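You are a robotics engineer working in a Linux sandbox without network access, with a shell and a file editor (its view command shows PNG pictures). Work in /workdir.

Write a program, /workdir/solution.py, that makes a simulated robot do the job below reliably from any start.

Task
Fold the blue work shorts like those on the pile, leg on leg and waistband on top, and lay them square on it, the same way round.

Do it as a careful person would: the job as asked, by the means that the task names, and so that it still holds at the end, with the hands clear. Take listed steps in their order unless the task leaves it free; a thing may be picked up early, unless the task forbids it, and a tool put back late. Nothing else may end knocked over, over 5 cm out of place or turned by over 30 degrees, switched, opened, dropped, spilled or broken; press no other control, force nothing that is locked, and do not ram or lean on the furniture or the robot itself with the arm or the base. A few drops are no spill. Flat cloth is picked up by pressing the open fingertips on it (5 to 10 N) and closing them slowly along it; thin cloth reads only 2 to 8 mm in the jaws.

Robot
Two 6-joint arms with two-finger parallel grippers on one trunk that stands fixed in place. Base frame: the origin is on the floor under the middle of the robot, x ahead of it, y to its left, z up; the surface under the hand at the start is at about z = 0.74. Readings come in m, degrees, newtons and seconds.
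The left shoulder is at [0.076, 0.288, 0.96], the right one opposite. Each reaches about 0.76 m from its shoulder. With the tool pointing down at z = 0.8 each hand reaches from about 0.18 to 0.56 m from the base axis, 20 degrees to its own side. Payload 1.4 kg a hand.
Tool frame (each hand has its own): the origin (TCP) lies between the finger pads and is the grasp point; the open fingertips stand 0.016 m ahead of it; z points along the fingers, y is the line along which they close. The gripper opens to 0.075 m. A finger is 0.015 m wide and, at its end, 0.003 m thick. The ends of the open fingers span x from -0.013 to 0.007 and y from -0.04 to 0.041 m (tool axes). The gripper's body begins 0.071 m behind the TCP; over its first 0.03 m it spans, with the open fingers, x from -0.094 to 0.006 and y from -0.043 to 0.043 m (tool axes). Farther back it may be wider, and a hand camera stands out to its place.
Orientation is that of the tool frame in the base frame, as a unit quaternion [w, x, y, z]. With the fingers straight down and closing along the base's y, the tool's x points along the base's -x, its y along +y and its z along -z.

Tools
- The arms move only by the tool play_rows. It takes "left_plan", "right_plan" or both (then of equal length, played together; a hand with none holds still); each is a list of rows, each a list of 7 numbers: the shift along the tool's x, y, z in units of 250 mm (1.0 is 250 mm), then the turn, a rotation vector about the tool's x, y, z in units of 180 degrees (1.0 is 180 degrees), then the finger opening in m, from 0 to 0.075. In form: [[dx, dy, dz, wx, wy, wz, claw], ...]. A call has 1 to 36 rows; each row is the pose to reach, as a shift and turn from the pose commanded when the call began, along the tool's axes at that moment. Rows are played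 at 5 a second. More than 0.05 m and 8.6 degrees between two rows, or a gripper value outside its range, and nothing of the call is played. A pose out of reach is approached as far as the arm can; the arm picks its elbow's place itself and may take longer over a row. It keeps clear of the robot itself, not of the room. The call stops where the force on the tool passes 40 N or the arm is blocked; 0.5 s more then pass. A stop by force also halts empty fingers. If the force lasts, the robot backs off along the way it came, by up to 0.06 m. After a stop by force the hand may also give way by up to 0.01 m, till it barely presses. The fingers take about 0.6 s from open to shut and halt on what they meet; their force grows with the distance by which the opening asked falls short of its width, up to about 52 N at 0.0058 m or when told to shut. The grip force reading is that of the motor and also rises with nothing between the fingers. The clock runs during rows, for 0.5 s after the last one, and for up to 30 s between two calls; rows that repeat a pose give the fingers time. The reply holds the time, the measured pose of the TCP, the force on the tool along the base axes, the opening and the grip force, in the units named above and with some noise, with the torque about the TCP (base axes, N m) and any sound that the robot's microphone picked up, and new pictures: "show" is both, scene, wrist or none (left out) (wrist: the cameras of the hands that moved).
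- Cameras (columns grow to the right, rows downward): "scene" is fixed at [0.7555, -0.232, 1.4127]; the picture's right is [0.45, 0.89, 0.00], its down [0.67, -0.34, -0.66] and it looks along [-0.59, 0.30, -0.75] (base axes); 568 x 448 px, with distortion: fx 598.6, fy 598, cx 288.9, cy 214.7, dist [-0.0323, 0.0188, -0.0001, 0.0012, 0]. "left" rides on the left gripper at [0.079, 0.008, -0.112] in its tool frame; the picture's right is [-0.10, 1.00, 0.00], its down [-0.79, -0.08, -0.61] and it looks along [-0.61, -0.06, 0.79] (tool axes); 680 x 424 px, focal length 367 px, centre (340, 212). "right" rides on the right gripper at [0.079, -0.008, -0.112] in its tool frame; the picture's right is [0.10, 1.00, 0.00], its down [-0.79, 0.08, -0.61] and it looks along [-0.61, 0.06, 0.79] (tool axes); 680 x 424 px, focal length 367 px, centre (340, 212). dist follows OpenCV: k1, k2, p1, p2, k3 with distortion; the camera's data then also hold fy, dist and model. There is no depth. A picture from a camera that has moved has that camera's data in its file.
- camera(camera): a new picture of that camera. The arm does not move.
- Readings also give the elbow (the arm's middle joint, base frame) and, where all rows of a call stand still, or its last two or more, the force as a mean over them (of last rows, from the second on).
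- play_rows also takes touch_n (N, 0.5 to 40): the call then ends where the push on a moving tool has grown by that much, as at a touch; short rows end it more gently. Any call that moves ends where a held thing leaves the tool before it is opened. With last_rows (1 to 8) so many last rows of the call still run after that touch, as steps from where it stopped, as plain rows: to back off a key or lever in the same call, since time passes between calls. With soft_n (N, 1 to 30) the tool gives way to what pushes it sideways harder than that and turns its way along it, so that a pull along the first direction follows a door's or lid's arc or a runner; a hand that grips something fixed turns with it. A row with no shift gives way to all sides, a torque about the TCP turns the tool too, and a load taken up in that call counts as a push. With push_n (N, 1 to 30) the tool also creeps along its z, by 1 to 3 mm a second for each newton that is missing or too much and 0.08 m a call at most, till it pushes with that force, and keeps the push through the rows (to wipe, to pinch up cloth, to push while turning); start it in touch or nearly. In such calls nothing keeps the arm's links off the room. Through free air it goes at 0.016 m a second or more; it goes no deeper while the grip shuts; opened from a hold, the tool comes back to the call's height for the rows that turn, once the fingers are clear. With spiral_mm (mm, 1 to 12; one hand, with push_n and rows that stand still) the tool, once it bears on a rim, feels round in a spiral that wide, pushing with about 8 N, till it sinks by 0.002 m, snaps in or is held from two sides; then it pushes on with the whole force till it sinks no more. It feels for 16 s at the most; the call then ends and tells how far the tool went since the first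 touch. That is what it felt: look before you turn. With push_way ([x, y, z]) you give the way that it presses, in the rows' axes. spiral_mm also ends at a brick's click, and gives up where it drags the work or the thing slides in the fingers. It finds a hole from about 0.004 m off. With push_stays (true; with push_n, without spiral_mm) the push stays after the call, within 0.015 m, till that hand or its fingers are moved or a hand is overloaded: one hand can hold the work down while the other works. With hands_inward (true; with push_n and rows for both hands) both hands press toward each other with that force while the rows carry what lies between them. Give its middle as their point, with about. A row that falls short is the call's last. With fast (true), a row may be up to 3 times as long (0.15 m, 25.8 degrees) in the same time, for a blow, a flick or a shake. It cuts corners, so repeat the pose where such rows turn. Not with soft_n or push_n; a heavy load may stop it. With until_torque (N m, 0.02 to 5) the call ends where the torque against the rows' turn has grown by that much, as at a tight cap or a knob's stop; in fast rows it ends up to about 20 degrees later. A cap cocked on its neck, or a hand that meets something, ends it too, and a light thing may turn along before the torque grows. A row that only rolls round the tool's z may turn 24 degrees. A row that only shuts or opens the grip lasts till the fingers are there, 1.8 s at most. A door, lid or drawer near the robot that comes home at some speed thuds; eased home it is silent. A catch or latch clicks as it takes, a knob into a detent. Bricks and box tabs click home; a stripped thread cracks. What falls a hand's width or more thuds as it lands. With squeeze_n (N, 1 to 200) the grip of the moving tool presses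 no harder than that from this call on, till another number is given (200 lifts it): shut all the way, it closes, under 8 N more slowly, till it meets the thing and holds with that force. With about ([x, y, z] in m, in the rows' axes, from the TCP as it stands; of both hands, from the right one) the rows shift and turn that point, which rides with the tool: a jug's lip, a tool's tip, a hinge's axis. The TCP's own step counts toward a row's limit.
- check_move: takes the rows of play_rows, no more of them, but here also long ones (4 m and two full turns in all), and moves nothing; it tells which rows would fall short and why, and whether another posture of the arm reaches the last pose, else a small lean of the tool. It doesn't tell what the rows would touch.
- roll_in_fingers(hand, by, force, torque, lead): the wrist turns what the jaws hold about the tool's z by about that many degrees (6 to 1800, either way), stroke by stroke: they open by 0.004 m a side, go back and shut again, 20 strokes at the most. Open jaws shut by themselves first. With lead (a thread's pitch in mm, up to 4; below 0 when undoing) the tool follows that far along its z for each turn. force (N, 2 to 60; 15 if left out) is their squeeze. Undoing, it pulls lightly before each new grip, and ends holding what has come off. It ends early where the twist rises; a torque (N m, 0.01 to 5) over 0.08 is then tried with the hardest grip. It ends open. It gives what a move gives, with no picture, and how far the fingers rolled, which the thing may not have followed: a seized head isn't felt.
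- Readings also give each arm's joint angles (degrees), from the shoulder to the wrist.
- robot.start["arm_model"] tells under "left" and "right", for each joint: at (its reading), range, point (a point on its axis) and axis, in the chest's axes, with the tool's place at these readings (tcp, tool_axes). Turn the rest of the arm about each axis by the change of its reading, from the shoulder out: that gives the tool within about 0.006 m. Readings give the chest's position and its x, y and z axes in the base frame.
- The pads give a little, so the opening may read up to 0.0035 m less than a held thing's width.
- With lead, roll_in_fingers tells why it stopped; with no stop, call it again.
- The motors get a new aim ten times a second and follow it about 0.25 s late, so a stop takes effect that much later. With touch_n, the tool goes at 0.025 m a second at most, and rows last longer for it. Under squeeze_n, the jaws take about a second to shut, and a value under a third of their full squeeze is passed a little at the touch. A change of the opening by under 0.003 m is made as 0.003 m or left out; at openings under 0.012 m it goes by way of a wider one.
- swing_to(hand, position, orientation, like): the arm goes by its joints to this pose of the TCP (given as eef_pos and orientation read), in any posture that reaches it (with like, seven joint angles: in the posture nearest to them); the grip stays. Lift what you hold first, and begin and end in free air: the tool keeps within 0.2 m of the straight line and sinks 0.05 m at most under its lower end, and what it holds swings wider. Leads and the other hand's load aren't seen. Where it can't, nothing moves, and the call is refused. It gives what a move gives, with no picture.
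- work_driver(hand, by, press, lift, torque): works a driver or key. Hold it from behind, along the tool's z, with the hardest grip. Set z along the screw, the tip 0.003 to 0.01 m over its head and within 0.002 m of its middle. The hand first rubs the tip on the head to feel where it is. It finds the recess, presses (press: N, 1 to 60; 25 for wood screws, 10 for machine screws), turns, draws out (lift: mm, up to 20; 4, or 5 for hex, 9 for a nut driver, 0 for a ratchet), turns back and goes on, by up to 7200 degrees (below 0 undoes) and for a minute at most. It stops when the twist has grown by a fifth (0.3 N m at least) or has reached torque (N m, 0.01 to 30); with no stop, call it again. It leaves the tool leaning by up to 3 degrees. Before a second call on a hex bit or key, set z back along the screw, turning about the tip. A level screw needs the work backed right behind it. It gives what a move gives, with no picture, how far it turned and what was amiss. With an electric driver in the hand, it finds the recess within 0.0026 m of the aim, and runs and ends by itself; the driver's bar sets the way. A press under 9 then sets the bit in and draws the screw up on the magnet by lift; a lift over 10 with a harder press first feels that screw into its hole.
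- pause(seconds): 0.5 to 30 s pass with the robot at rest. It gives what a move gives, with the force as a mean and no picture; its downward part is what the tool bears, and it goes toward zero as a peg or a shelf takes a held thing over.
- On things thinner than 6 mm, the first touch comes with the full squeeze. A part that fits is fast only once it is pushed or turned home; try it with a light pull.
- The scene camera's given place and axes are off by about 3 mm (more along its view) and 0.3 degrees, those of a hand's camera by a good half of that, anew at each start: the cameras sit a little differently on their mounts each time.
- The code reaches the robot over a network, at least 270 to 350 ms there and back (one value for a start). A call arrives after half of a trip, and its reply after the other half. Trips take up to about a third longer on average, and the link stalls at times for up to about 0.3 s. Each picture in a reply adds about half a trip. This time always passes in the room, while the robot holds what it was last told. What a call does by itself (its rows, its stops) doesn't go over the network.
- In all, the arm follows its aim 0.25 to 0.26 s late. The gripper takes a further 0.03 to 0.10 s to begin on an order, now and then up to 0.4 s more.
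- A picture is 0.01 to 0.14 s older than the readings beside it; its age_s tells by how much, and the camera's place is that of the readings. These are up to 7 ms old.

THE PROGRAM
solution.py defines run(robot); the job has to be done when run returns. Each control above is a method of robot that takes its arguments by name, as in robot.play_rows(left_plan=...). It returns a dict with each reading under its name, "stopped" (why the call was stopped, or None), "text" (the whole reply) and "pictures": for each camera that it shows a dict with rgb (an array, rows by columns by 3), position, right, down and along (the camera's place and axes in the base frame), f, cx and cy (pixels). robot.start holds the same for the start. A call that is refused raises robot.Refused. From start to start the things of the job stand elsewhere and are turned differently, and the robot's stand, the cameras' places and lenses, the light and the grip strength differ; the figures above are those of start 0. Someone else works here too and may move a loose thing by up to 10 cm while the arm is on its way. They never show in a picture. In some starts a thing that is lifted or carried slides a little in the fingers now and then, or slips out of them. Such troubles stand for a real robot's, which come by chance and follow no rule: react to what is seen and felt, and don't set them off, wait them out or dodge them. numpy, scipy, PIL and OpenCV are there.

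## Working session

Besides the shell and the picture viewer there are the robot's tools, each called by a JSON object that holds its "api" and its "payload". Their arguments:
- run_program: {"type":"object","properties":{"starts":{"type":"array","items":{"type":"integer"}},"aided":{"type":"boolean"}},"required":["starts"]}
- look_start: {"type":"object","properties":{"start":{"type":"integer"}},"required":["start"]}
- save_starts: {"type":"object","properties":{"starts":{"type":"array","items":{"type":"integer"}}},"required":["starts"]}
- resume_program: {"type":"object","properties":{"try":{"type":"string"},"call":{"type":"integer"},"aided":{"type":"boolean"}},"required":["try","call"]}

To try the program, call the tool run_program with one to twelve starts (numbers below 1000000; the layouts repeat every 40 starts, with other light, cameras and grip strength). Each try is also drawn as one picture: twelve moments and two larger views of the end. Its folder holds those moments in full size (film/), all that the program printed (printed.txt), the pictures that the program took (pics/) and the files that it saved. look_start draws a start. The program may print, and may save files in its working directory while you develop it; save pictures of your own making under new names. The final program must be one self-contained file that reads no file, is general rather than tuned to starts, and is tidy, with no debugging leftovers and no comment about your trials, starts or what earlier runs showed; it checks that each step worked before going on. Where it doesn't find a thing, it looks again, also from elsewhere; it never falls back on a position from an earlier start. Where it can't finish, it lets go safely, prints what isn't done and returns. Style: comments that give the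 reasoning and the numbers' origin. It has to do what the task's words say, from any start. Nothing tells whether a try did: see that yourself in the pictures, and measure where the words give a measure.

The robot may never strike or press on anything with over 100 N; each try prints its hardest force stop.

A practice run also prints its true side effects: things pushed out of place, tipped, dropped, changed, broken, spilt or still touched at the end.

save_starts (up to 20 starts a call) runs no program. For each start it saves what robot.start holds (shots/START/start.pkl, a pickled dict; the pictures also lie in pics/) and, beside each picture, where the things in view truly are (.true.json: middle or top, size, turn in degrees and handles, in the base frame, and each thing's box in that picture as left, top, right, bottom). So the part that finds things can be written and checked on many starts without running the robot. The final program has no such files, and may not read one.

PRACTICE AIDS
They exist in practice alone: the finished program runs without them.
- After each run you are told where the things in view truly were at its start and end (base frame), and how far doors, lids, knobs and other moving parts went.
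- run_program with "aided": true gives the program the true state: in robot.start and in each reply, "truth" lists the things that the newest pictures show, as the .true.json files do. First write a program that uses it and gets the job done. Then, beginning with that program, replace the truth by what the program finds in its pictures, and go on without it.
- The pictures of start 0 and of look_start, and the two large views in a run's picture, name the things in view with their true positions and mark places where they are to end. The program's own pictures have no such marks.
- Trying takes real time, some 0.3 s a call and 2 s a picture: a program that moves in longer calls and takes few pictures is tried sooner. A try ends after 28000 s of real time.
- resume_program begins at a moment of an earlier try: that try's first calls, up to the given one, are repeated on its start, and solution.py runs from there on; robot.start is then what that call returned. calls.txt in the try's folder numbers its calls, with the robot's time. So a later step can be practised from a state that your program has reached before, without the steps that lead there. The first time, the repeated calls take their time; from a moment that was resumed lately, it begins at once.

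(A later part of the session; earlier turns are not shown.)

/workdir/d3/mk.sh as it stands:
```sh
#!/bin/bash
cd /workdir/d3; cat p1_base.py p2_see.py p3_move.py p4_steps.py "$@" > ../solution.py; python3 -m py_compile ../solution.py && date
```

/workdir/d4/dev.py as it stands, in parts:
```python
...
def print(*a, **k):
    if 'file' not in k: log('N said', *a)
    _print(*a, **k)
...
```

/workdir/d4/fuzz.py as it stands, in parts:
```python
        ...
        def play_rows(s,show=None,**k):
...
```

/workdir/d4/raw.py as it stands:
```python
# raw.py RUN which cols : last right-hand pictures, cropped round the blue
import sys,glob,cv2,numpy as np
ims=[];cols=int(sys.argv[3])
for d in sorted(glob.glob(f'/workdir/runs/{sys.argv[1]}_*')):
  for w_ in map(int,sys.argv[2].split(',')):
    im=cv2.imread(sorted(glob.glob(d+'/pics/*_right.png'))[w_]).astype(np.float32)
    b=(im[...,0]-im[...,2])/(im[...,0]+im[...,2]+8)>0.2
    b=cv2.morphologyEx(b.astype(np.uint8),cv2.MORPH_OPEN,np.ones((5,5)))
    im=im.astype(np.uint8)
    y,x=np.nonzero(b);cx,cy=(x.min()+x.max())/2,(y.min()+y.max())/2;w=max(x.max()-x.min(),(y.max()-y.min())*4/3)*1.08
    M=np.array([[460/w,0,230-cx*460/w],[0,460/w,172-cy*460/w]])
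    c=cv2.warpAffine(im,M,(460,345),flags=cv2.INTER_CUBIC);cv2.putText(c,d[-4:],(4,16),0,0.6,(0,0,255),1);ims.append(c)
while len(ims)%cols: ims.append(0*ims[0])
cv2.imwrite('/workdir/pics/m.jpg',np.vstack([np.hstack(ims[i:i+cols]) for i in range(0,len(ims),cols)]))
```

View /workdir/pics/m.jpg

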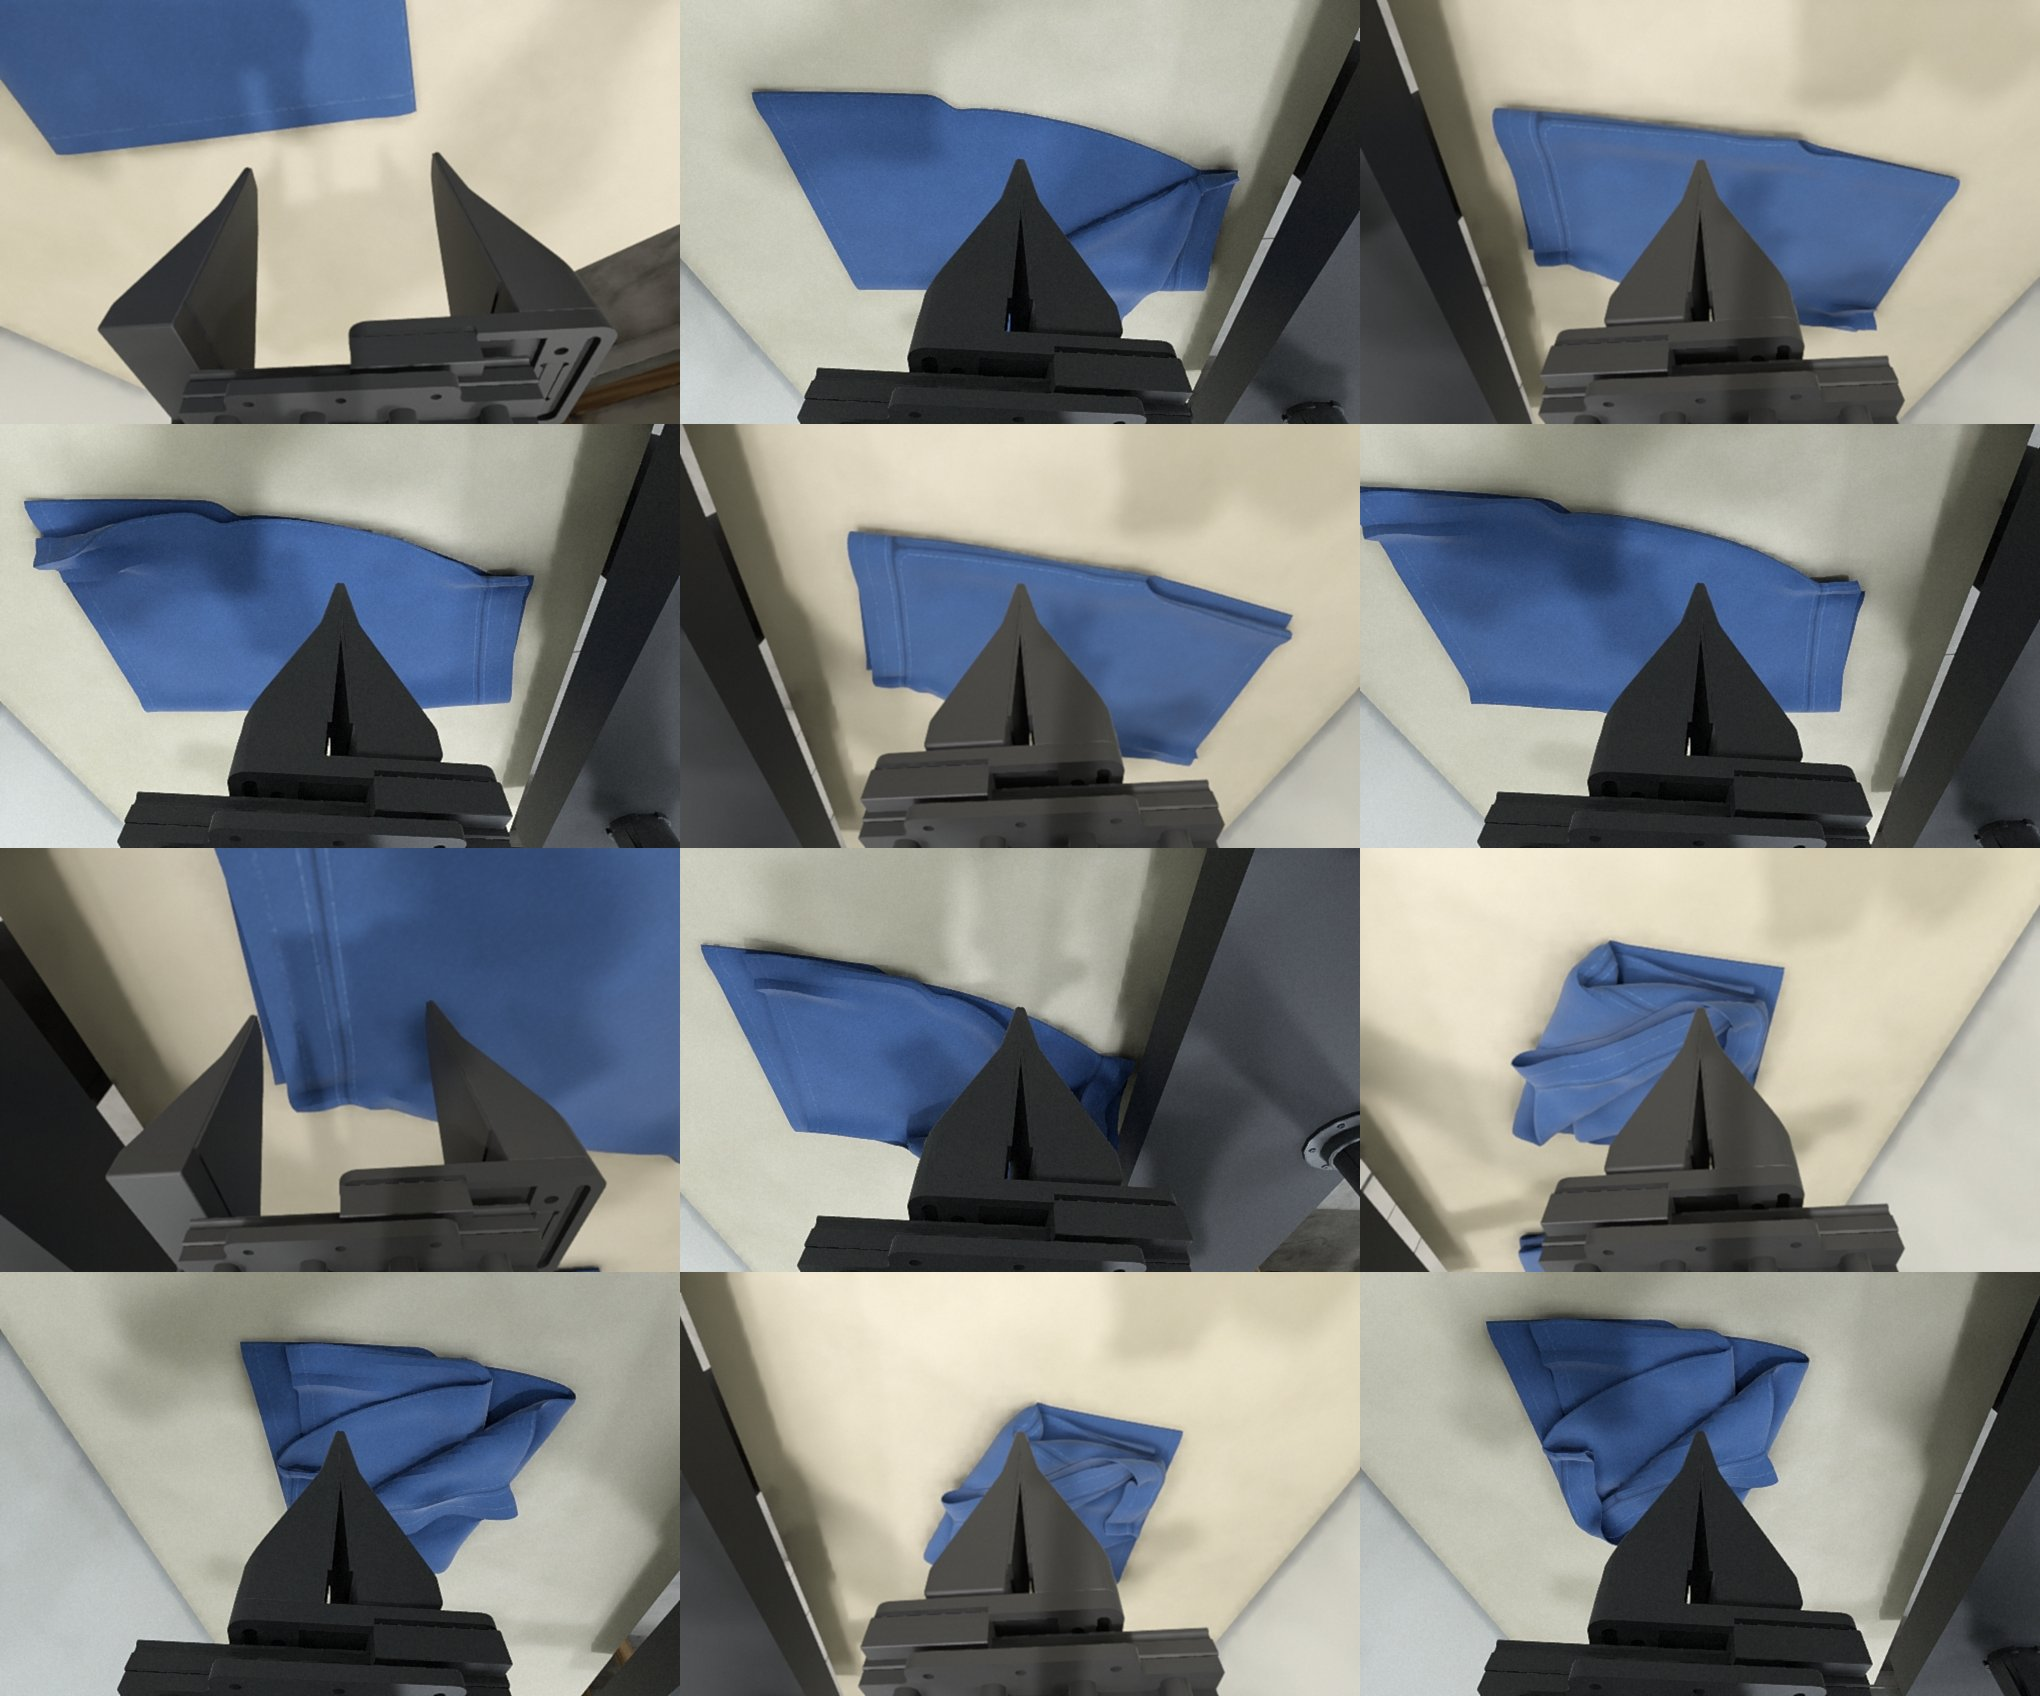

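View /workdir/runs/044_start1087/film.png

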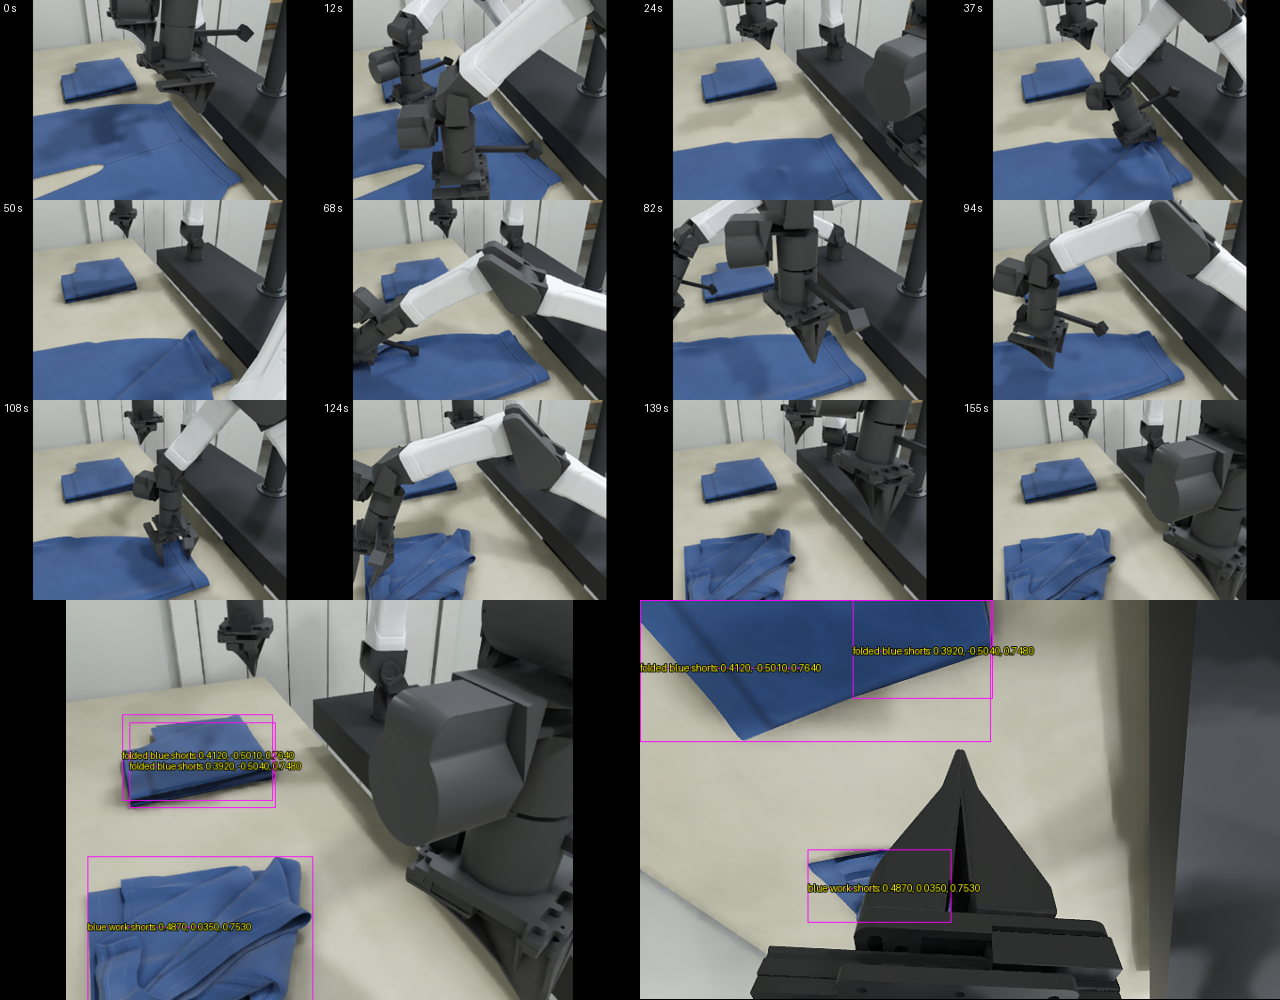

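```bash
cd /workdir/d4; cat mk.sh; cat dev.py; ls; python3 raw.py 044 -2,-1 6
```

```text
#!/bin/bash
cd /workdir/d4; cat p1_base.py p2_see.py p3_move.py p4_steps.py "$@" > ../solution.py; cd /tmp; python3 -c "import runpy;runpy.run_path('/workdir/solution.py')" && date


# ================= development hooks
import pickle, time, sys
np.set_printoptions(precision=3, suppress=True, linewidth=200)
D = dict(n=0, bot=None, f=None, t0=time.time(), tag='start')
def log(*a):
    if D['f'] is None: D['f'] = open('log.txt', 'w')
    print(*a, file=D['f'], flush=True)
def truth_line(frame=None):
    T = [t for t in D['bot'].reply.get('truth', []) if 'own_corners' in t]
    if not T: return ''
    t = T[0]; c = np.array(t['own_corners'] + [t['neck']]); c = frame.local(c) if frame else c
    return ' '.join(n + '(' + ' '.join(f'{v*1000:.0f}' for v in p) + ')' for n, p in zip(['HR', 'HL', 'WL', 'WR', 'N'], c)) + f" top {(t['top_z']-TABLE)*1000:.0f}"
def corners_line(frame):
    T = [t for t in D['bot'].reply.get('truth', []) if 'own_corners' in t]
    if not T: return ''
    c = frame.local(np.array(T[0]['corners']))
    return ' '.join('(' + ' '.join(f'{v*1000:.0f}' for v in p) + ')' for p in c)
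def note(tag, *a):
    if isinstance(a[0], Frame):
        f = a[0]; log('N', tag, f'({f.origin[0]*1000:.0f} {f.origin[1]*1000:.0f} {f.heading:.1f})', *[np.round(x, 2) for x in a[1:]], truth_line(f))
    else: log('N', tag, *[np.round(x * 1000, 1) for x in a])
_move, _view, _init = Bot.move, Bot.view, Bot.__init__
def caller():
    f = sys._getframe(2); names = []
    while f and f.f_code.co_name != 'run': names.append(f.f_code.co_name); f = f.f_back
    return [n for n in names if n[0] != '<' and n not in ('move', 'travel', 'work', 'init')][::-1] or ['run']
def init(s, robot): D['bot'] = s; _init(s, robot)
def move(s, *a, **k):
    who = '/'.join(caller())
    try: return _move(s, *a, **k)
    except Failed as e: log('STOP', who, e, [l[-110:] for l in s.reply['text'].split('\n') if 'out of reach' in l]); raise
    finally:
        L = s.reply; o = f"[{L['clock']:.1f}|{time.time()-D['t0']:.0f}] {who}"
        for h in HANDS:
            if h in k:
                p, R = s.fingertips(h); g = s.goal[h]
                o += f" |{h[0]} {(p*1000).round().astype(int)} e{((p-g[0])*1000).round().astype(int)} F{np.round(L[h+'_wrist_force']).astype(int)} g{s.gap(h)*1000:.1f} q{np.degrees(s.angles(h)).round().astype(int)}"
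        log(' '.join(o.split())); t = truth_line()
        if t: log('     T', t)
def view(s, camera):
    p = dict(s.reply['pictures'][camera]); v = _view(s, camera)
    p['read'] = {k: x for k, x in s.reply.items() if k not in ('pictures', 'text', 'arm_model')}; p['cam'] = camera
    p['x'] = {h: s.arms[h].error.copy() for h in HANDS}
    p['true'] = dict(position=v.position, right=v.axes[0], down=v.axes[1], along=v.axes[2], **{k: p[k] for k in ('f', 'cx', 'cy', 'fy', 'dist') if k in p})
    pickle.dump(p, open(f"s{D['n']:03d}_{caller()[0].replace('_','')}_{camera[0]}.pkl", 'wb')); D['n'] += 1
    return v
Bot.move, Bot.view, Bot.__init__ = move, view, init

def wrap(name, before=None, after=None):
    f = globals()[name]
    def g(*a, **k):
        if before: before(*a, **k)
        r = f(*a, **k)
        if after: after(r, *a, **k)
        return r
    g.__code__ = g.__code__.replace(co_name='work'); g.__name__ = name; globals()[name] = g
def oname(o): return [k for k, v in globals().items() if v is o][0]
_conflict, _print = conflict, print
def print(*a, **k):
    if 'file' not in k: log('N said', *a)
    _print(*a, **k)
wrap('locate', after=lambda r, v, o, *a, **k: note(oname(o) + '.' + caller()[0], r, support(v, o, r), _conflict(v, o, r)))
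wrap('conflict', after=lambda r, v, o, *a: log('N conflict', caller()[-1], oname(o), round(r, 2)) if caller()[-1] != 'borne_out' else None)
wrap('pinch', after=lambda r, bot, hand, *a, **k: note('gap', bot.gap(hand)))
wrap('fit', after=lambda r, v, o, pile, *a, **k: seen_top(D['bot'], pile, r) if o is ON_PILE else None)
wrap('take_stock', after=lambda r, *a: log('N said resume at', STEPS[r][1]))
def true_pile(bot, F):
    T = [t for t in bot.reply.get('truth', []) if 'folded' in t['name']]
    log('N truepile', *[np.round(np.r_[(F.local(np.array(t['centre']))[:2] - MIDDLE) * 1000, t['yaw'] + 90 - F.heading], 1) for t in sorted(T, key=lambda t: -t['centre'][2])])
def true_pose(bot, P):
    T = [t for t in bot.reply.get('truth', []) if 'own_corners' in t]; Q = [t for t in bot.reply.get('truth', []) if 'folded' in t['name'] and t['centre'][2] > 0.755]
    if not T or not Q: return ''
    P = Frame(Q[0]['centre'], Q[0]['yaw'] + 90).at(*-MIDDLE); c = P.local(np.array(T[0]['corners']))[:, :2]
    M = np.array([(0, 0), (0, -0.279), (0.194, -0.302), (0.262, 0)]); C = np.array([c[np.argmin(np.linalg.norm(c - m, axis=1))] for m in M])
    a, b = M - M.mean(0), C - C.mean(0); h = np.degrees(np.arctan2((a[:, 0] * b[:, 1] - a[:, 1] * b[:, 0]).sum(), (a * b).sum()))
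    return str(np.r_[(C.mean(0) + about_z(h)[:2, :2] @ (MIDDLE - M.mean(0)) - MIDDLE) * 1000, h].round().astype(int))
def seen_top(bot, P, top):
    e = P.local(top.placed(np.c_[PAIR.points, PAIR.foot]))[:, :2]; off = np.abs(np.r_[e.min(0) - PAIR.points.min(0), e.max(0) - PAIR.points.max(0)]).max()
    log('N top seen', np.r_[(P.local(top(*MIDDLE))[:2] - MIDDLE) * 1000, top.heading - P.heading, off * 1000].round().astype(int), 'true', true_pose(bot, P), truth_line(P))
    true_pile(bot, P); note('end', P); log('N c1', corners_line(P))
wrap('pull_onto_pile', before=lambda bot, job: log('N path', *np.r_[CORNER_VIA, CORNER_END] * 1000) or log('N start', np.round(job.pile.local(job.pair(0, -0.279))[:2] * 1000), round(job.pair.heading - job.pile.heading, 1), corners_line(job.pair)))
def dragged(r, bot, hand, *a):
    if hand == 'right': P = D['job'].pile; log('N drag', np.round(P.local(bot.fingertips('right')[0]) * 1000), truth_line(P), 'C', corners_line(P))
wrap('carry', after=dragged)
wrap('survey', before=lambda bot, job: D.update(job=job))
def on_pile(tag, bot):
    P = D['job'].pile; log('N', tag, np.round(P.local(bot.fingertips('right')[0]) * 1000), truth_line(P), 'C', corners_line(P))
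def brushed(r, bot, hand, *a, **k):
    if 'smooth_top' in caller() or k.get('height', 0) > 0.02: on_pile('brush', bot)
wrap('glide', after=brushed)
wrap('smooth_top', before=lambda bot, job: on_pile('laid', bot))
def rewire():
    global STEPS
    STEPS = tuple((globals()[f.__name__], n) for f, n in STEPS)
rewire()
dev.py
dry.py
e028.txt
e029.txt
e032.txt
e034.txt
e035.txt
e037.txt
ev.py
fin.py
fuzz.py
inj.py
inj_src.py
lg.sh
mk.sh
mkinj.py
nud.py
nud2.py
off.py
old10
old12
old7
old8
old9
ov.py
p1_base.py
p2_see.py
p3_move.py
p4_steps.py
piles.json
piles.py
plan1.txt
plan2.txt
raw.py
reg.py
reg2.py
side.py
sm.py
st.py
st2.py
stg.py
t10.py
t11.py
t12.py
t13.py
t14.py
t15.py
t16.py
t17.py
t18.py
t19.py
t20.py
t21.py
t22.py
t23.py
t24.py
t25.py
t26.py
t27.py
t28.py
t29.py
t30.py
t31.py
t32.py
t33.py
t34.py
t35.py
t36.py
t37.py
t40.py
t41.py
t42.py
t43.py
t44.py
t45.py
t46.py
t47.py
t50.py
t51.py
t52.py
t53.py
t9.py
x3.py
x4.py
x5.py
x6.py
x7.py
```

View /workdir/pics/m.jpg

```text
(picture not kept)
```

```bash
cd /workdir/d4; cat p3_move.py; for r in 037 040 041 042 043; do echo == $r; for d in ../runs/${r}_start*; do echo -n "$(basename $d): "; grep -h "N gap" $d/log.txt 2>/dev/null | awk '{printf "%s ", $3}'; echo; done; done
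```

```text
# ---------------------------------------------------------------- moving

TIP = vec(-0.003, 0, 0.016)       # middle of the fingertips in the tool frame, from the task
JOINTS = [0, 1, 3, 4, 5, 6]       # the third of the seven readings is no joint
STIFFNESS = vec(80, 80, 80, 11, 11, 11)   # of the joints in N m / rad, measured by pressing on the table

# A waypoint: fingertip place, tool orientation, opening, force on the cloth. None keeps a value.
Way = namedtuple("Way", "tip axes gap force", defaults=(None,) * 4)


def cut(starts, ways, step, turn):
    """Waypoints of one or both hands, cut into equally many rows of at most a step and a turn.

    A change of force counts as well: each newton bends the arm by up to 6 mm and 0.8 degrees.
    """
    rows = {hand: [starts[hand]] for hand in ways}
    for together in zip(*ways.values()):
        legs, count = [], 1
        for hand, way in zip(ways, together):
            a = rows[hand][-1]
            b = Way(*(old if new is None else new for old, new in zip(a, way)))
            swing, load = rotation_vector(a.axes.T @ b.axes), np.linalg.norm(b.force - a.force)
            angle = np.linalg.norm(swing)
            count = max(count, (np.linalg.norm(b.tip - a.tip) + 0.016 * angle + 0.006 * load) / step,
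                        (np.degrees(angle) + 0.8 * load) / turn)
            legs.append((hand, a, b, swing))
        for hand, a, b, swing in legs:
            for t in np.linspace(0, 1, int(np.ceil(count)) + 1)[1:]:
                rows[hand].append(Way(a.tip + t * (b.tip - a.tip), a.axes @ rotation(t * swing),
                                      a.gap + t * (b.gap - a.gap), a.force + t * (b.force - a.force)))
    return {hand: row[1:] for hand, row in rows.items()}


class Arm:
    """Kinematics from the robot's arm model, and the arm's errors once they are known."""

    def __init__(self, model, chest):
        self.at = np.radians(model["at"])[JOINTS]
        self.points = np.array(model["point"])[JOINTS] + chest
        self.axes = np.array(model["axis"])[JOINTS]
        self.axes /= np.linalg.norm(self.axes, axis=1)[:, None]
        self.tcp = np.array(model["tcp"]) + chest
        self.tool = Rotation.from_matrix(np.array(model["tool_axes"]).T).as_matrix()
        self.least, self.most = np.radians(np.array(model["range"])[JOINTS] + (3, -3)).T
        self.least[2] = np.radians(35)      # an elbow this much bent has 2 cm of reach to spare
        self.error = np.zeros(12)           # joint offsets, then the camera's turn and shift

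        # Measured in pictures of known things, the offsets turn the tool by degrees everywhere,
        # but their shift vanishes with the hand straight ahead of the shoulder.
        self.vanishing = np.zeros((6, 6))
        ahead = self.inverse(vec(0.4, self.points[0, 1], 0.87), pointing_down(0))[0]
        self.vanishing[3:] = self.forward(ahead)[2][3:]

    def forward(self, angles):
        """The true TCP and tool axes at these joint readings, and the Jacobian (turn, shift)."""
        turn, shift, points, axes = np.eye(3), np.zeros(3), [], []
        for point, axis, change in zip(self.points, self.axes, angles - self.at):
            points.append(turn @ point + shift)
            axes.append(turn @ axis)
            joint = rotation(axis * change)
            turn, shift = turn @ joint, shift + turn @ (point - joint @ point)
        tcp = turn @ self.tcp + shift
        jacobian = np.hstack([axes, np.cross(axes, tcp - np.array(points))]).T
        twist = (jacobian - self.vanishing) @ self.error[:6]
        return tcp + twist[3:], rotation(twist[:3]) @ turn @ self.tool, jacobian

    def lever(self, angles):
        """How joint offsets turn and shift the tool away from its reading."""
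        return self.forward(angles)[2] - self.vanishing

    def bearing(self, place):
        return heading_of(place - self.points[0])

    def distance(self, place):
        return np.linalg.norm((place - self.points[0])[:2])

    def inverse(self, tcp, axes, angles=None):
        """Joint readings for a true pose, elbow up, and whether they reach it (damped least squares)."""
        if angles is None:
            angles = np.radians([self.bearing(tcp) * self.axes[0, 2], 25, 90, 55, 90, 0])
        scale = np.repeat([0.3, 1.0], 3)
        for _ in range(40):
            now, tool, jacobian = self.forward(angles)
            miss = scale * np.r_[cv2.Rodrigues(axes @ tool.T)[0][:, 0], tcp - now]
            if np.linalg.norm(miss) < 3e-4:
                return angles, True
            jacobian *= scale[:, None]
            jacobian *= np.where(miss @ jacobian < 0, angles > self.least, angles < self.most)
            step = jacobian.T @ np.linalg.solve(jacobian @ jacobian.T + 1e-4 * np.eye(6), miss)
            if np.abs(step).max() < 1e-4:
                break
            angles = np.clip(angles + step * min(1, 0.5 / np.abs(step).max()), self.least, self.most)
        return angles, False

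    def reaching(self, tip, axes, heading=None):
        """The orientation, leaned outward no more than it takes for the fingertips to get there."""
        heading = self.bearing(tip) if heading is None else heading
        for tilt in range(0, 76, 3):
            leaned = lean(tilt, heading) @ axes
            if self.inverse(tip - leaned @ TIP, leaned)[1]:
                return leaned
        raise Failed(f"{np.round(tip, 2)} is out of reach")


class Bot:
    """The robot, moved by true fingertip poses and with corrected cameras.

    For each hand, goal is the true pose last aimed at and commanded the pose that was
    sent for it; the rows of a call count from the latter.
    """

    def __init__(self, robot):
        self.robot, self.reply = robot, robot.start
        chest = np.array(robot.start["chest position"])
        self.arms = {hand: Arm(robot.start["arm_model"][hand], chest) for hand in HANDS}
        self.commanded, self.goal, self.lens = {}, {}, {}
        for hand in HANDS:
            tcp, axes = self.reading(hand)
            self.lens[hand] = (robot.start["pictures"][hand]["position"] - tcp) @ axes - TIP
            self.adopt(hand, min(self.gap(hand), 0.075))
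        self.first_views = [self.view(camera) for camera in HANDS + ("scene",)]

    def gap(self, hand):
        return float(self.reply[hand + "_finger_gap"])

    def angles(self, hand):
        return np.radians(self.reply[hand + "_joint angles"])[JOINTS]

    def reading(self, hand):
        w, x, y, z = self.reply[hand + "_orientation"]
        return np.array(self.reply[hand + "_eef_pos"]), Rotation.from_quat([x, y, z, w]).as_matrix()

    def fingertips(self, hand):
        """Where the fingertips truly are, and the tool's true axes."""
        arm, (tcp, axes) = self.arms[hand], self.reading(hand)
        twist = arm.lever(self.angles(hand)) @ arm.error[:6]
        axes = rotation(twist[:3]) @ axes
        return tcp + twist[3:] + axes @ TIP, axes

    def adopt(self, hand, gap):
        """Take the measured pose as the commanded one, as the robot does after a stop."""
        self.commanded[hand] = Way(*self.reading(hand), gap, ZERO)
        self.goal[hand] = Way(*self.fingertips(hand), gap, ZERO)

    def view(self, camera):
        """A camera's newest picture. The lever tells how the arm's errors turn and shift it."""
        picture = self.reply["pictures"][camera]
        if camera not in HANDS:
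            return View(picture)
        arm, (tcp, axes) = self.arms[camera], self.reading(camera)
        lever = np.zeros((6, 12))
        lever[:, :6] = arm.lever(self.angles(camera))
        lever[:3, 6:9] = lever[3:, 9:] = axes
        lever[3:, 6:9] = np.cross(axes.T, tcp - picture["position"]).T
        view = View(picture, camera, tcp, lever)
        view.correct(lever @ arm.error)
        return view

    def _commands(self, hand, rows):
        """The poses to ask for: less the arm's errors, plus the joints' give under the force.

        The soft joints are springs, so this sets a force better than the force reading can.
        """
        arm, angles, poses = self.arms[hand], self.angles(hand), []
        for tip, axes, gap, force in rows:
            tcp = tip - axes @ TIP
            angles = arm.inverse(tcp, axes, angles)[0]
            jacobian = arm.forward(angles)[2]
            give = jacobian.T @ np.r_[np.cross(axes @ TIP, force), force] / STIFFNESS
            twist = jacobian @ give - arm.lever(angles) @ arm.error[:6]
            poses.append(Way(tcp + twist[3:], rotation(twist[:3]) @ axes, gap, ZERO))
        return poses

    def move(self, step=0.045, look=False, **ways):
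        """Move one or both hands through waypoints; with look, return their views at the end.

        The rows stay just inside the limits of play_rows: 0.05 m, 8.6 degrees, 36 a call.
        Before a picture, one still row lets the arm come to rest.
        """
        goals = cut(self.goal, {hand: way + [Way()] * look for hand, way in ways.items()}, step, 7.8)
        rows = cut(self.commanded, {hand: self._commands(hand, goals[hand]) for hand in ways}, 0.0495, 8.5)
        count = len(next(iter(rows.values())))
        for first in range(0, count, 36):
            call = {"show": "wrist"} if look and first + 36 >= count else {}
            for hand in ways:
                tcp, axes = self.commanded[hand][:2]
                call[hand + "_plan"] = [
                    np.r_[(row.tip - tcp) @ axes / 0.25, rotation_vector(axes.T @ row.axes) / np.pi,
                          np.clip(row.gap, 0, 0.075)].tolist() for row in rows[hand][first:first + 36]]
            try:
                self.reply = self.robot.play_rows(**call)
            except self.robot.Refused as refusal:
                raise Failed(f"a move was refused: {refusal}") from refusal
            trouble = self.reply["stopped"] or ("out of reach" in self.reply["text"] and "out of reach")
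            for hand in ways:
                self.commanded[hand], self.goal[hand] = rows[hand][:first + 36][-1], goals[hand][-1]
                if trouble:
                    self.adopt(hand, self.commanded[hand].gap)
            if trouble:
                raise Failed(f"a move was stopped: {trouble}")
        return [self.view(hand) for hand in ways] if look else None

    def travel(self, look=False, **targets):
        """Go through free air with all joints turning evenly, which keeps every pose within reach."""
        ends, ways = {}, {}
        for hand, target in targets.items():
            goal = self.goal[hand]
            target = Way(*(old if new is None else new for old, new in zip(goal._replace(force=ZERO), target)))
            ends[hand] = [self.arms[hand].inverse(w.tip - w.axes @ TIP, w.axes)[0] for w in (goal, target)], target
        count = max(int(np.degrees(np.abs(b - a).max()) / 20) + 1 for (a, b), _ in ends.values())
        for hand, ((a, b), target) in ends.items():
            ways[hand] = []
            for k in np.arange(1, count) / count:
                tcp, axes, _ = self.arms[hand].forward(a + k * (b - a))
                gap = self.goal[hand].gap + k * (target.gap - self.goal[hand].gap)
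                ways[hand].append(Way(tcp + axes @ TIP, axes, gap, ZERO))
            ways[hand].append(target)
        return self.move(look=look, **ways)
== 037
037_start1072: 
037_start1073: 
037_start1074: 
037_start1075: 
037_start1076: 
037_start1077: 
037_start1078: 
037_start1079: 
037_start1080: 
037_start1081: 
037_start1082: 
037_start1083: 
== 040
040_start1046: 5.0 4.0 8.5 6.7 
040_start1051: 6.1 2.7 9.2 7.5 
040_start1052: 4.4 3.7 8.9 7.0 
040_start1059: 8.1 2.5 7.8 6.2 
040_start1065: 6.0 3.2 7.8 6.8 
040_start1066: 4.7 3.6 8.6 7.2 
040_start1072: 4.7 3.5 8.2 7.0 
040_start1075: 4.9 3.2 8.1 8.6 
040_start1076: 8.4 5.0 7.7 8.4 
== 041
041_start1046: 6.5 2.7 11.5 7.0 
041_start1051: 4.8 3.1 10.2 7.8 
041_start1052: 4.8 3.3 11.5 7.4 
041_start1059: 6.6 3.2 7.8 7.5 
041_start1065: 8.5 3.2 7.8 6.8 
041_start1066: 4.7 4.3 11.5 7.2 
041_start1072: 4.7 2.7 9.0 8.2 
041_start1075: 7.8 3.8 7.8 7.0 
041_start1076: 7.7 3.4 7.7 7.7 
== 042
042_start1046: 8.0 4.0 8.0 6.7 
042_start1051: 6.1 3.1 7.8 7.8 
042_start1059: 8.1 3.2 8.1 8.1 
042_start1065: 8.1 7.4 6.9 6.2 
042_start1066: 5.0 3.6 7.6 7.6 
042_start1072: 4.7 6.6 6.6 6.6 
042_start1075: 6.2 3.2 7.0 7.3 
042_start1076: 8.4 5.0 7.4 7.7 
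042_start12: 4.8 3.7 7.5 7.1 
042_start75: 4.9 2.9 7.8 7.5 
== 043
043_start1018: 4.7 3.9 7.5 6.5 
043_start1019: 5.6 3.1 8.4 6.4 
043_start1028: 7.3 3.6 8.3 7.3 
043_start1034: 8.2 2.9 7.2 7.8 
043_start1046: 8.3 2.0 8.8 7.5 
043_start1052: 4.8 3.3 7.4 7.0 
043_start1059: 7.9 3.1 8.6 7.8 
043_start1065: 4.6 2.6 11.1 7.3 
043_start1072: 5.1 3.5 8.2 7.4 
043_start1075: 4.9 3.2 7.8 6.5 
043_start1076: 8.4 3.4 8.1 7.1 
043_start115: 4.4 3.8 8.8 6.5 
```

```bash
cd /workdir; cp solution.py /tmp/keep.py; cat > solution.py <<'E'
import numpy as np
def show(r):
    print(r['clock'], r['left_eef_pos'], r['left_finger_gap'], r['left_grasp_force'], r['left_wrist_force'])
    for t in r.get('truth', []):
        if 'own_corners' in t: print(np.round(np.array(t['own_corners']+[t['neck']])*1000).astype(int).tolist())
def run(robot):
    show(robot.start)
    show(robot.camera(camera='scene')); robot.camera(camera='left'); robot.camera(camera='right')
    r=robot.play_rows(left_plan=[[0,0,-0.08,0,0,0,0],[0,0,-0.16,0,0,0,0],[0,0,-0.16,0,0,0,0]], show='both'); show(r)
    r=robot.play_rows(left_plan=[[0,0,-0.12,0,0,0,0],[0,0,-0.24,0,0,0,0],[0,0,-0.24,0,0,0,0]], show='both'); show(r)
E
```

```text
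(no output)
```

{"api": "resume_program", "payload": {"try": "044_start1087", "call": 35, "aided": true}}

```text
start 1087: the program crashed; ended at 112 s after 1 calls; force stops 0; side effects: work shorts is still touched; picture: runs/045_start1087/film.png
truly, at the start (base frame, m): blue work shorts middle [0.426, 0.0, 0.743], its own corners (two of the hem, then the upper outer ends) [[0.685, -0.3, 0.746], [0.641, 0.333, 0.746], [0.171, 0.181, 0.747], [0.199, -0.211, 0.751]], the middle of its top edge [0.185, -0.017, 0.742], 100% lying open; folded blue shorts middle [0.412, -0.501, 0.764], turned -89.0 degrees; folded blue shorts middle [0.392, -0.504, 0.748], turned -91.0 degrees
truly, at the end (base frame, m): blue work shorts middle [0.48, 0.022, 0.746], its own corners (two of the hem, then the upper outer ends) [[0.7, -0.165, 0.742], [0.708, -0.159, 0.756], [0.252, -0.013, 0.76], [0.249, 0.006, 0.748]], the middle of its top edge [0.253, 0.145, 0.762], 49% lying open; folded blue shorts middle [0.412, -0.501, 0.764], turned -89.0 degrees; folded blue shorts middle [0.392, -0.504, 0.748], turned -91.0 degrees
110.9 [0.3055, 0.0706, 0.7594] 0.0101 55.1 [-3.8, -1.6, 22.5]
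[[700, -165, 742], [708, -159, 756], [252, -13, 760], [249, 6, 748], [253, 145, 762]]
Traceback (most recent call last):
  File "solution.py", line 8, in run
    show(robot.camera(camera='scene')); robot.camera(camera='left'); robot.camera(camera='right')
    ~~~~^^^^^^^^^^^^^^^^^^^^^^^^^^^^^^
  File "solution.py", line 3, in show
    print(r['clock'], r['left_eef_pos'], r['left_finger_gap'], r['left_grasp_force'], r['left_wrist_force'])
          ~^^^^^^^^^
KeyError: 'clock'
```

```bash
cd /workdir; cat > solution.py <<'E'
import numpy as np
def show(r):
    print(r['clock'], r['left_eef_pos'], r['left_finger_gap'], r['left_grasp_force'], r['left_wrist_force'])
    for t in r.get('truth', []):
        if 'own_corners' in t: print(np.round(np.array(t['own_corners']+[t['neck']])*1000).astype(int).tolist())
def run(robot):
    show(robot.start)
    robot.camera(camera='scene'); robot.camera(camera='left'); robot.camera(camera='right')
    r=robot.play_rows(left_plan=[[0,0,-0.08,0,0,0,0],[0,0,-0.16,0,0,0,0],[0,0,-0.16,0,0,0,0]], show='both'); show(r)
    r=robot.play_rows(left_plan=[[0,0,-0.12,0,0,0,0],[0,0,-0.24,0,0,0,0],[0,0,-0.24,0,0,0,0]], show='both'); show(r)
E
```

```text
(no output)
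```

{"api": "resume_program", "payload": {"try": "044_start1087", "call": 36, "aided": true}}

```text
start 1087: the program ran to its end; ended at 119 s after 5 calls; force stops 0; side effects: work shorts is still touched; picture: runs/046_start1087/film.png
truly, at the start (base frame, m): blue work shorts middle [0.426, 0.0, 0.743], its own corners (two of the hem, then the upper outer ends) [[0.685, -0.3, 0.746], [0.641, 0.333, 0.746], [0.171, 0.181, 0.747], [0.199, -0.211, 0.751]], the middle of its top edge [0.185, -0.017, 0.742], 100% lying open; folded blue shorts middle [0.412, -0.501, 0.764], turned -89.0 degrees; folded blue shorts middle [0.392, -0.504, 0.748], turned -91.0 degrees
truly, at the end (base frame, m): blue work shorts middle [0.483, 0.019, 0.775], its own corners (two of the hem, then the upper outer ends) [[0.695, -0.164, 0.742], [0.702, -0.158, 0.756], [0.289, -0.017, 0.861], [0.278, 0.016, 0.833]], the middle of its top edge [0.268, 0.082, 0.839], 44% lying open; folded blue shorts middle [0.412, -0.501, 0.764], turned -89.0 degrees; folded blue shorts middle [0.392, -0.504, 0.748], turned -91.0 degrees
113.3 [0.3269, 0.0688, 0.7893] 0.0101 53.8 [2.0, -2.0, -1.1]
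[[700, -165, 742], [708, -159, 755], [269, -4, 779], [262, 12, 766], [264, 131, 768]]
116.3 [0.331, 0.0671, 0.8274] 0.0101 53.9 [0.3, 0.9, -0.8]
[[700, -165, 742], [708, -159, 755], [280, -11, 806], [265, 17, 793], [264, 113, 788]]
118.0 [0.3371, 0.0627, 0.887] 0.0101 54.0 [-0.3, 0.4, -1.7]
[[695, -164, 742], [702, -158, 756], [289, -17, 861], [277, 16, 834], [268, 82, 839]]
```

```bash
cd /workdir; cat > solution.py <<'E'
import numpy as np
def show(r):
    print(r['clock'], r['left_eef_pos'], r['left_finger_gap'], r['left_grasp_force'], r['left_wrist_force'], r['stopped'])
    for t in r.get('truth', []):
        if 'own_corners' in t: print(np.round(np.array(t['own_corners']+[t['neck']])*1000).astype(int).tolist())
def run(robot):
    show(robot.start)
    robot.camera(camera='scene'); robot.camera(camera='left'); robot.camera(camera='right')
    r=robot.play_rows(left_plan=[[0,0,0,0,0,0,0]]*3, show='both'); show(r)
E
python3 - <<'E'
from PIL import Image
import glob
fs=sorted(glob.glob('/workdir/runs/046_start1087/pics/*.png')); print(fs)
im=Image.new('RGB',(680*3,448*3))
for i,f in enumerate(fs[:9]): im.paste(Image.open(f),((i%3)*680,(i//3)*448))
im.save('/workdir/pics/m.jpg',quality=85)
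E
```

```text
['/workdir/runs/046_start1087/pics/055_scene.png', '/workdir/runs/046_start1087/pics/056_left.png', '/workdir/runs/046_start1087/pics/057_right.png', '/workdir/runs/046_start1087/pics/058_left.png', '/workdir/runs/046_start1087/pics/058_scene.png', '/workdir/runs/046_start1087/pics/059_left.png', '/workdir/runs/046_start1087/pics/059_scene.png']
```

{"api": "resume_program", "payload": {"try": "044_start1087", "call": 38, "aided": true}}

```text
start 1087: the program ran to its end; ended at 121 s after 4 calls; force stops 0; side effects: work shorts is still touched; picture: runs/047_start1087/film.png
truly, at the start (base frame, m): blue work shorts middle [0.426, 0.0, 0.743], its own corners (two of the hem, then the upper outer ends) [[0.685, -0.3, 0.746], [0.641, 0.333, 0.746], [0.171, 0.181, 0.747], [0.199, -0.211, 0.751]], the middle of its top edge [0.185, -0.017, 0.742], 100% lying open; folded blue shorts middle [0.412, -0.501, 0.764], turned -89.0 degrees; folded blue shorts middle [0.392, -0.504, 0.748], turned -91.0 degrees
truly, at the end (base frame, m): blue work shorts middle [0.385, 0.036, 0.784], its own corners (two of the hem, then the upper outer ends) [[0.623, -0.133, 0.743], [0.575, -0.13, 0.755], [0.204, 0.01, 0.921], [0.151, -0.008, 0.75]], the middle of its top edge [0.191, 0.083, 0.89], 43% lying open; folded blue shorts middle [0.412, -0.501, 0.764], turned -89.0 degrees; folded blue shorts middle [0.392, -0.504, 0.748], turned -91.0 degrees
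117.2 [0.2554, 0.0875, 0.9449] 0.0101 53.4 [2.2, -1.1, -0.1] None
[[623, -133, 743], [575, -130, 755], [205, 10, 921], [151, -8, 750], [191, 84, 890]]
120.3 [0.2552, 0.0876, 0.9449] 0.0101 53.6 [2.0, -0.2, -0.3] None
[[623, -133, 743], [575, -130, 755], [204, 10, 921], [151, -8, 750], [191, 83, 890]]
```

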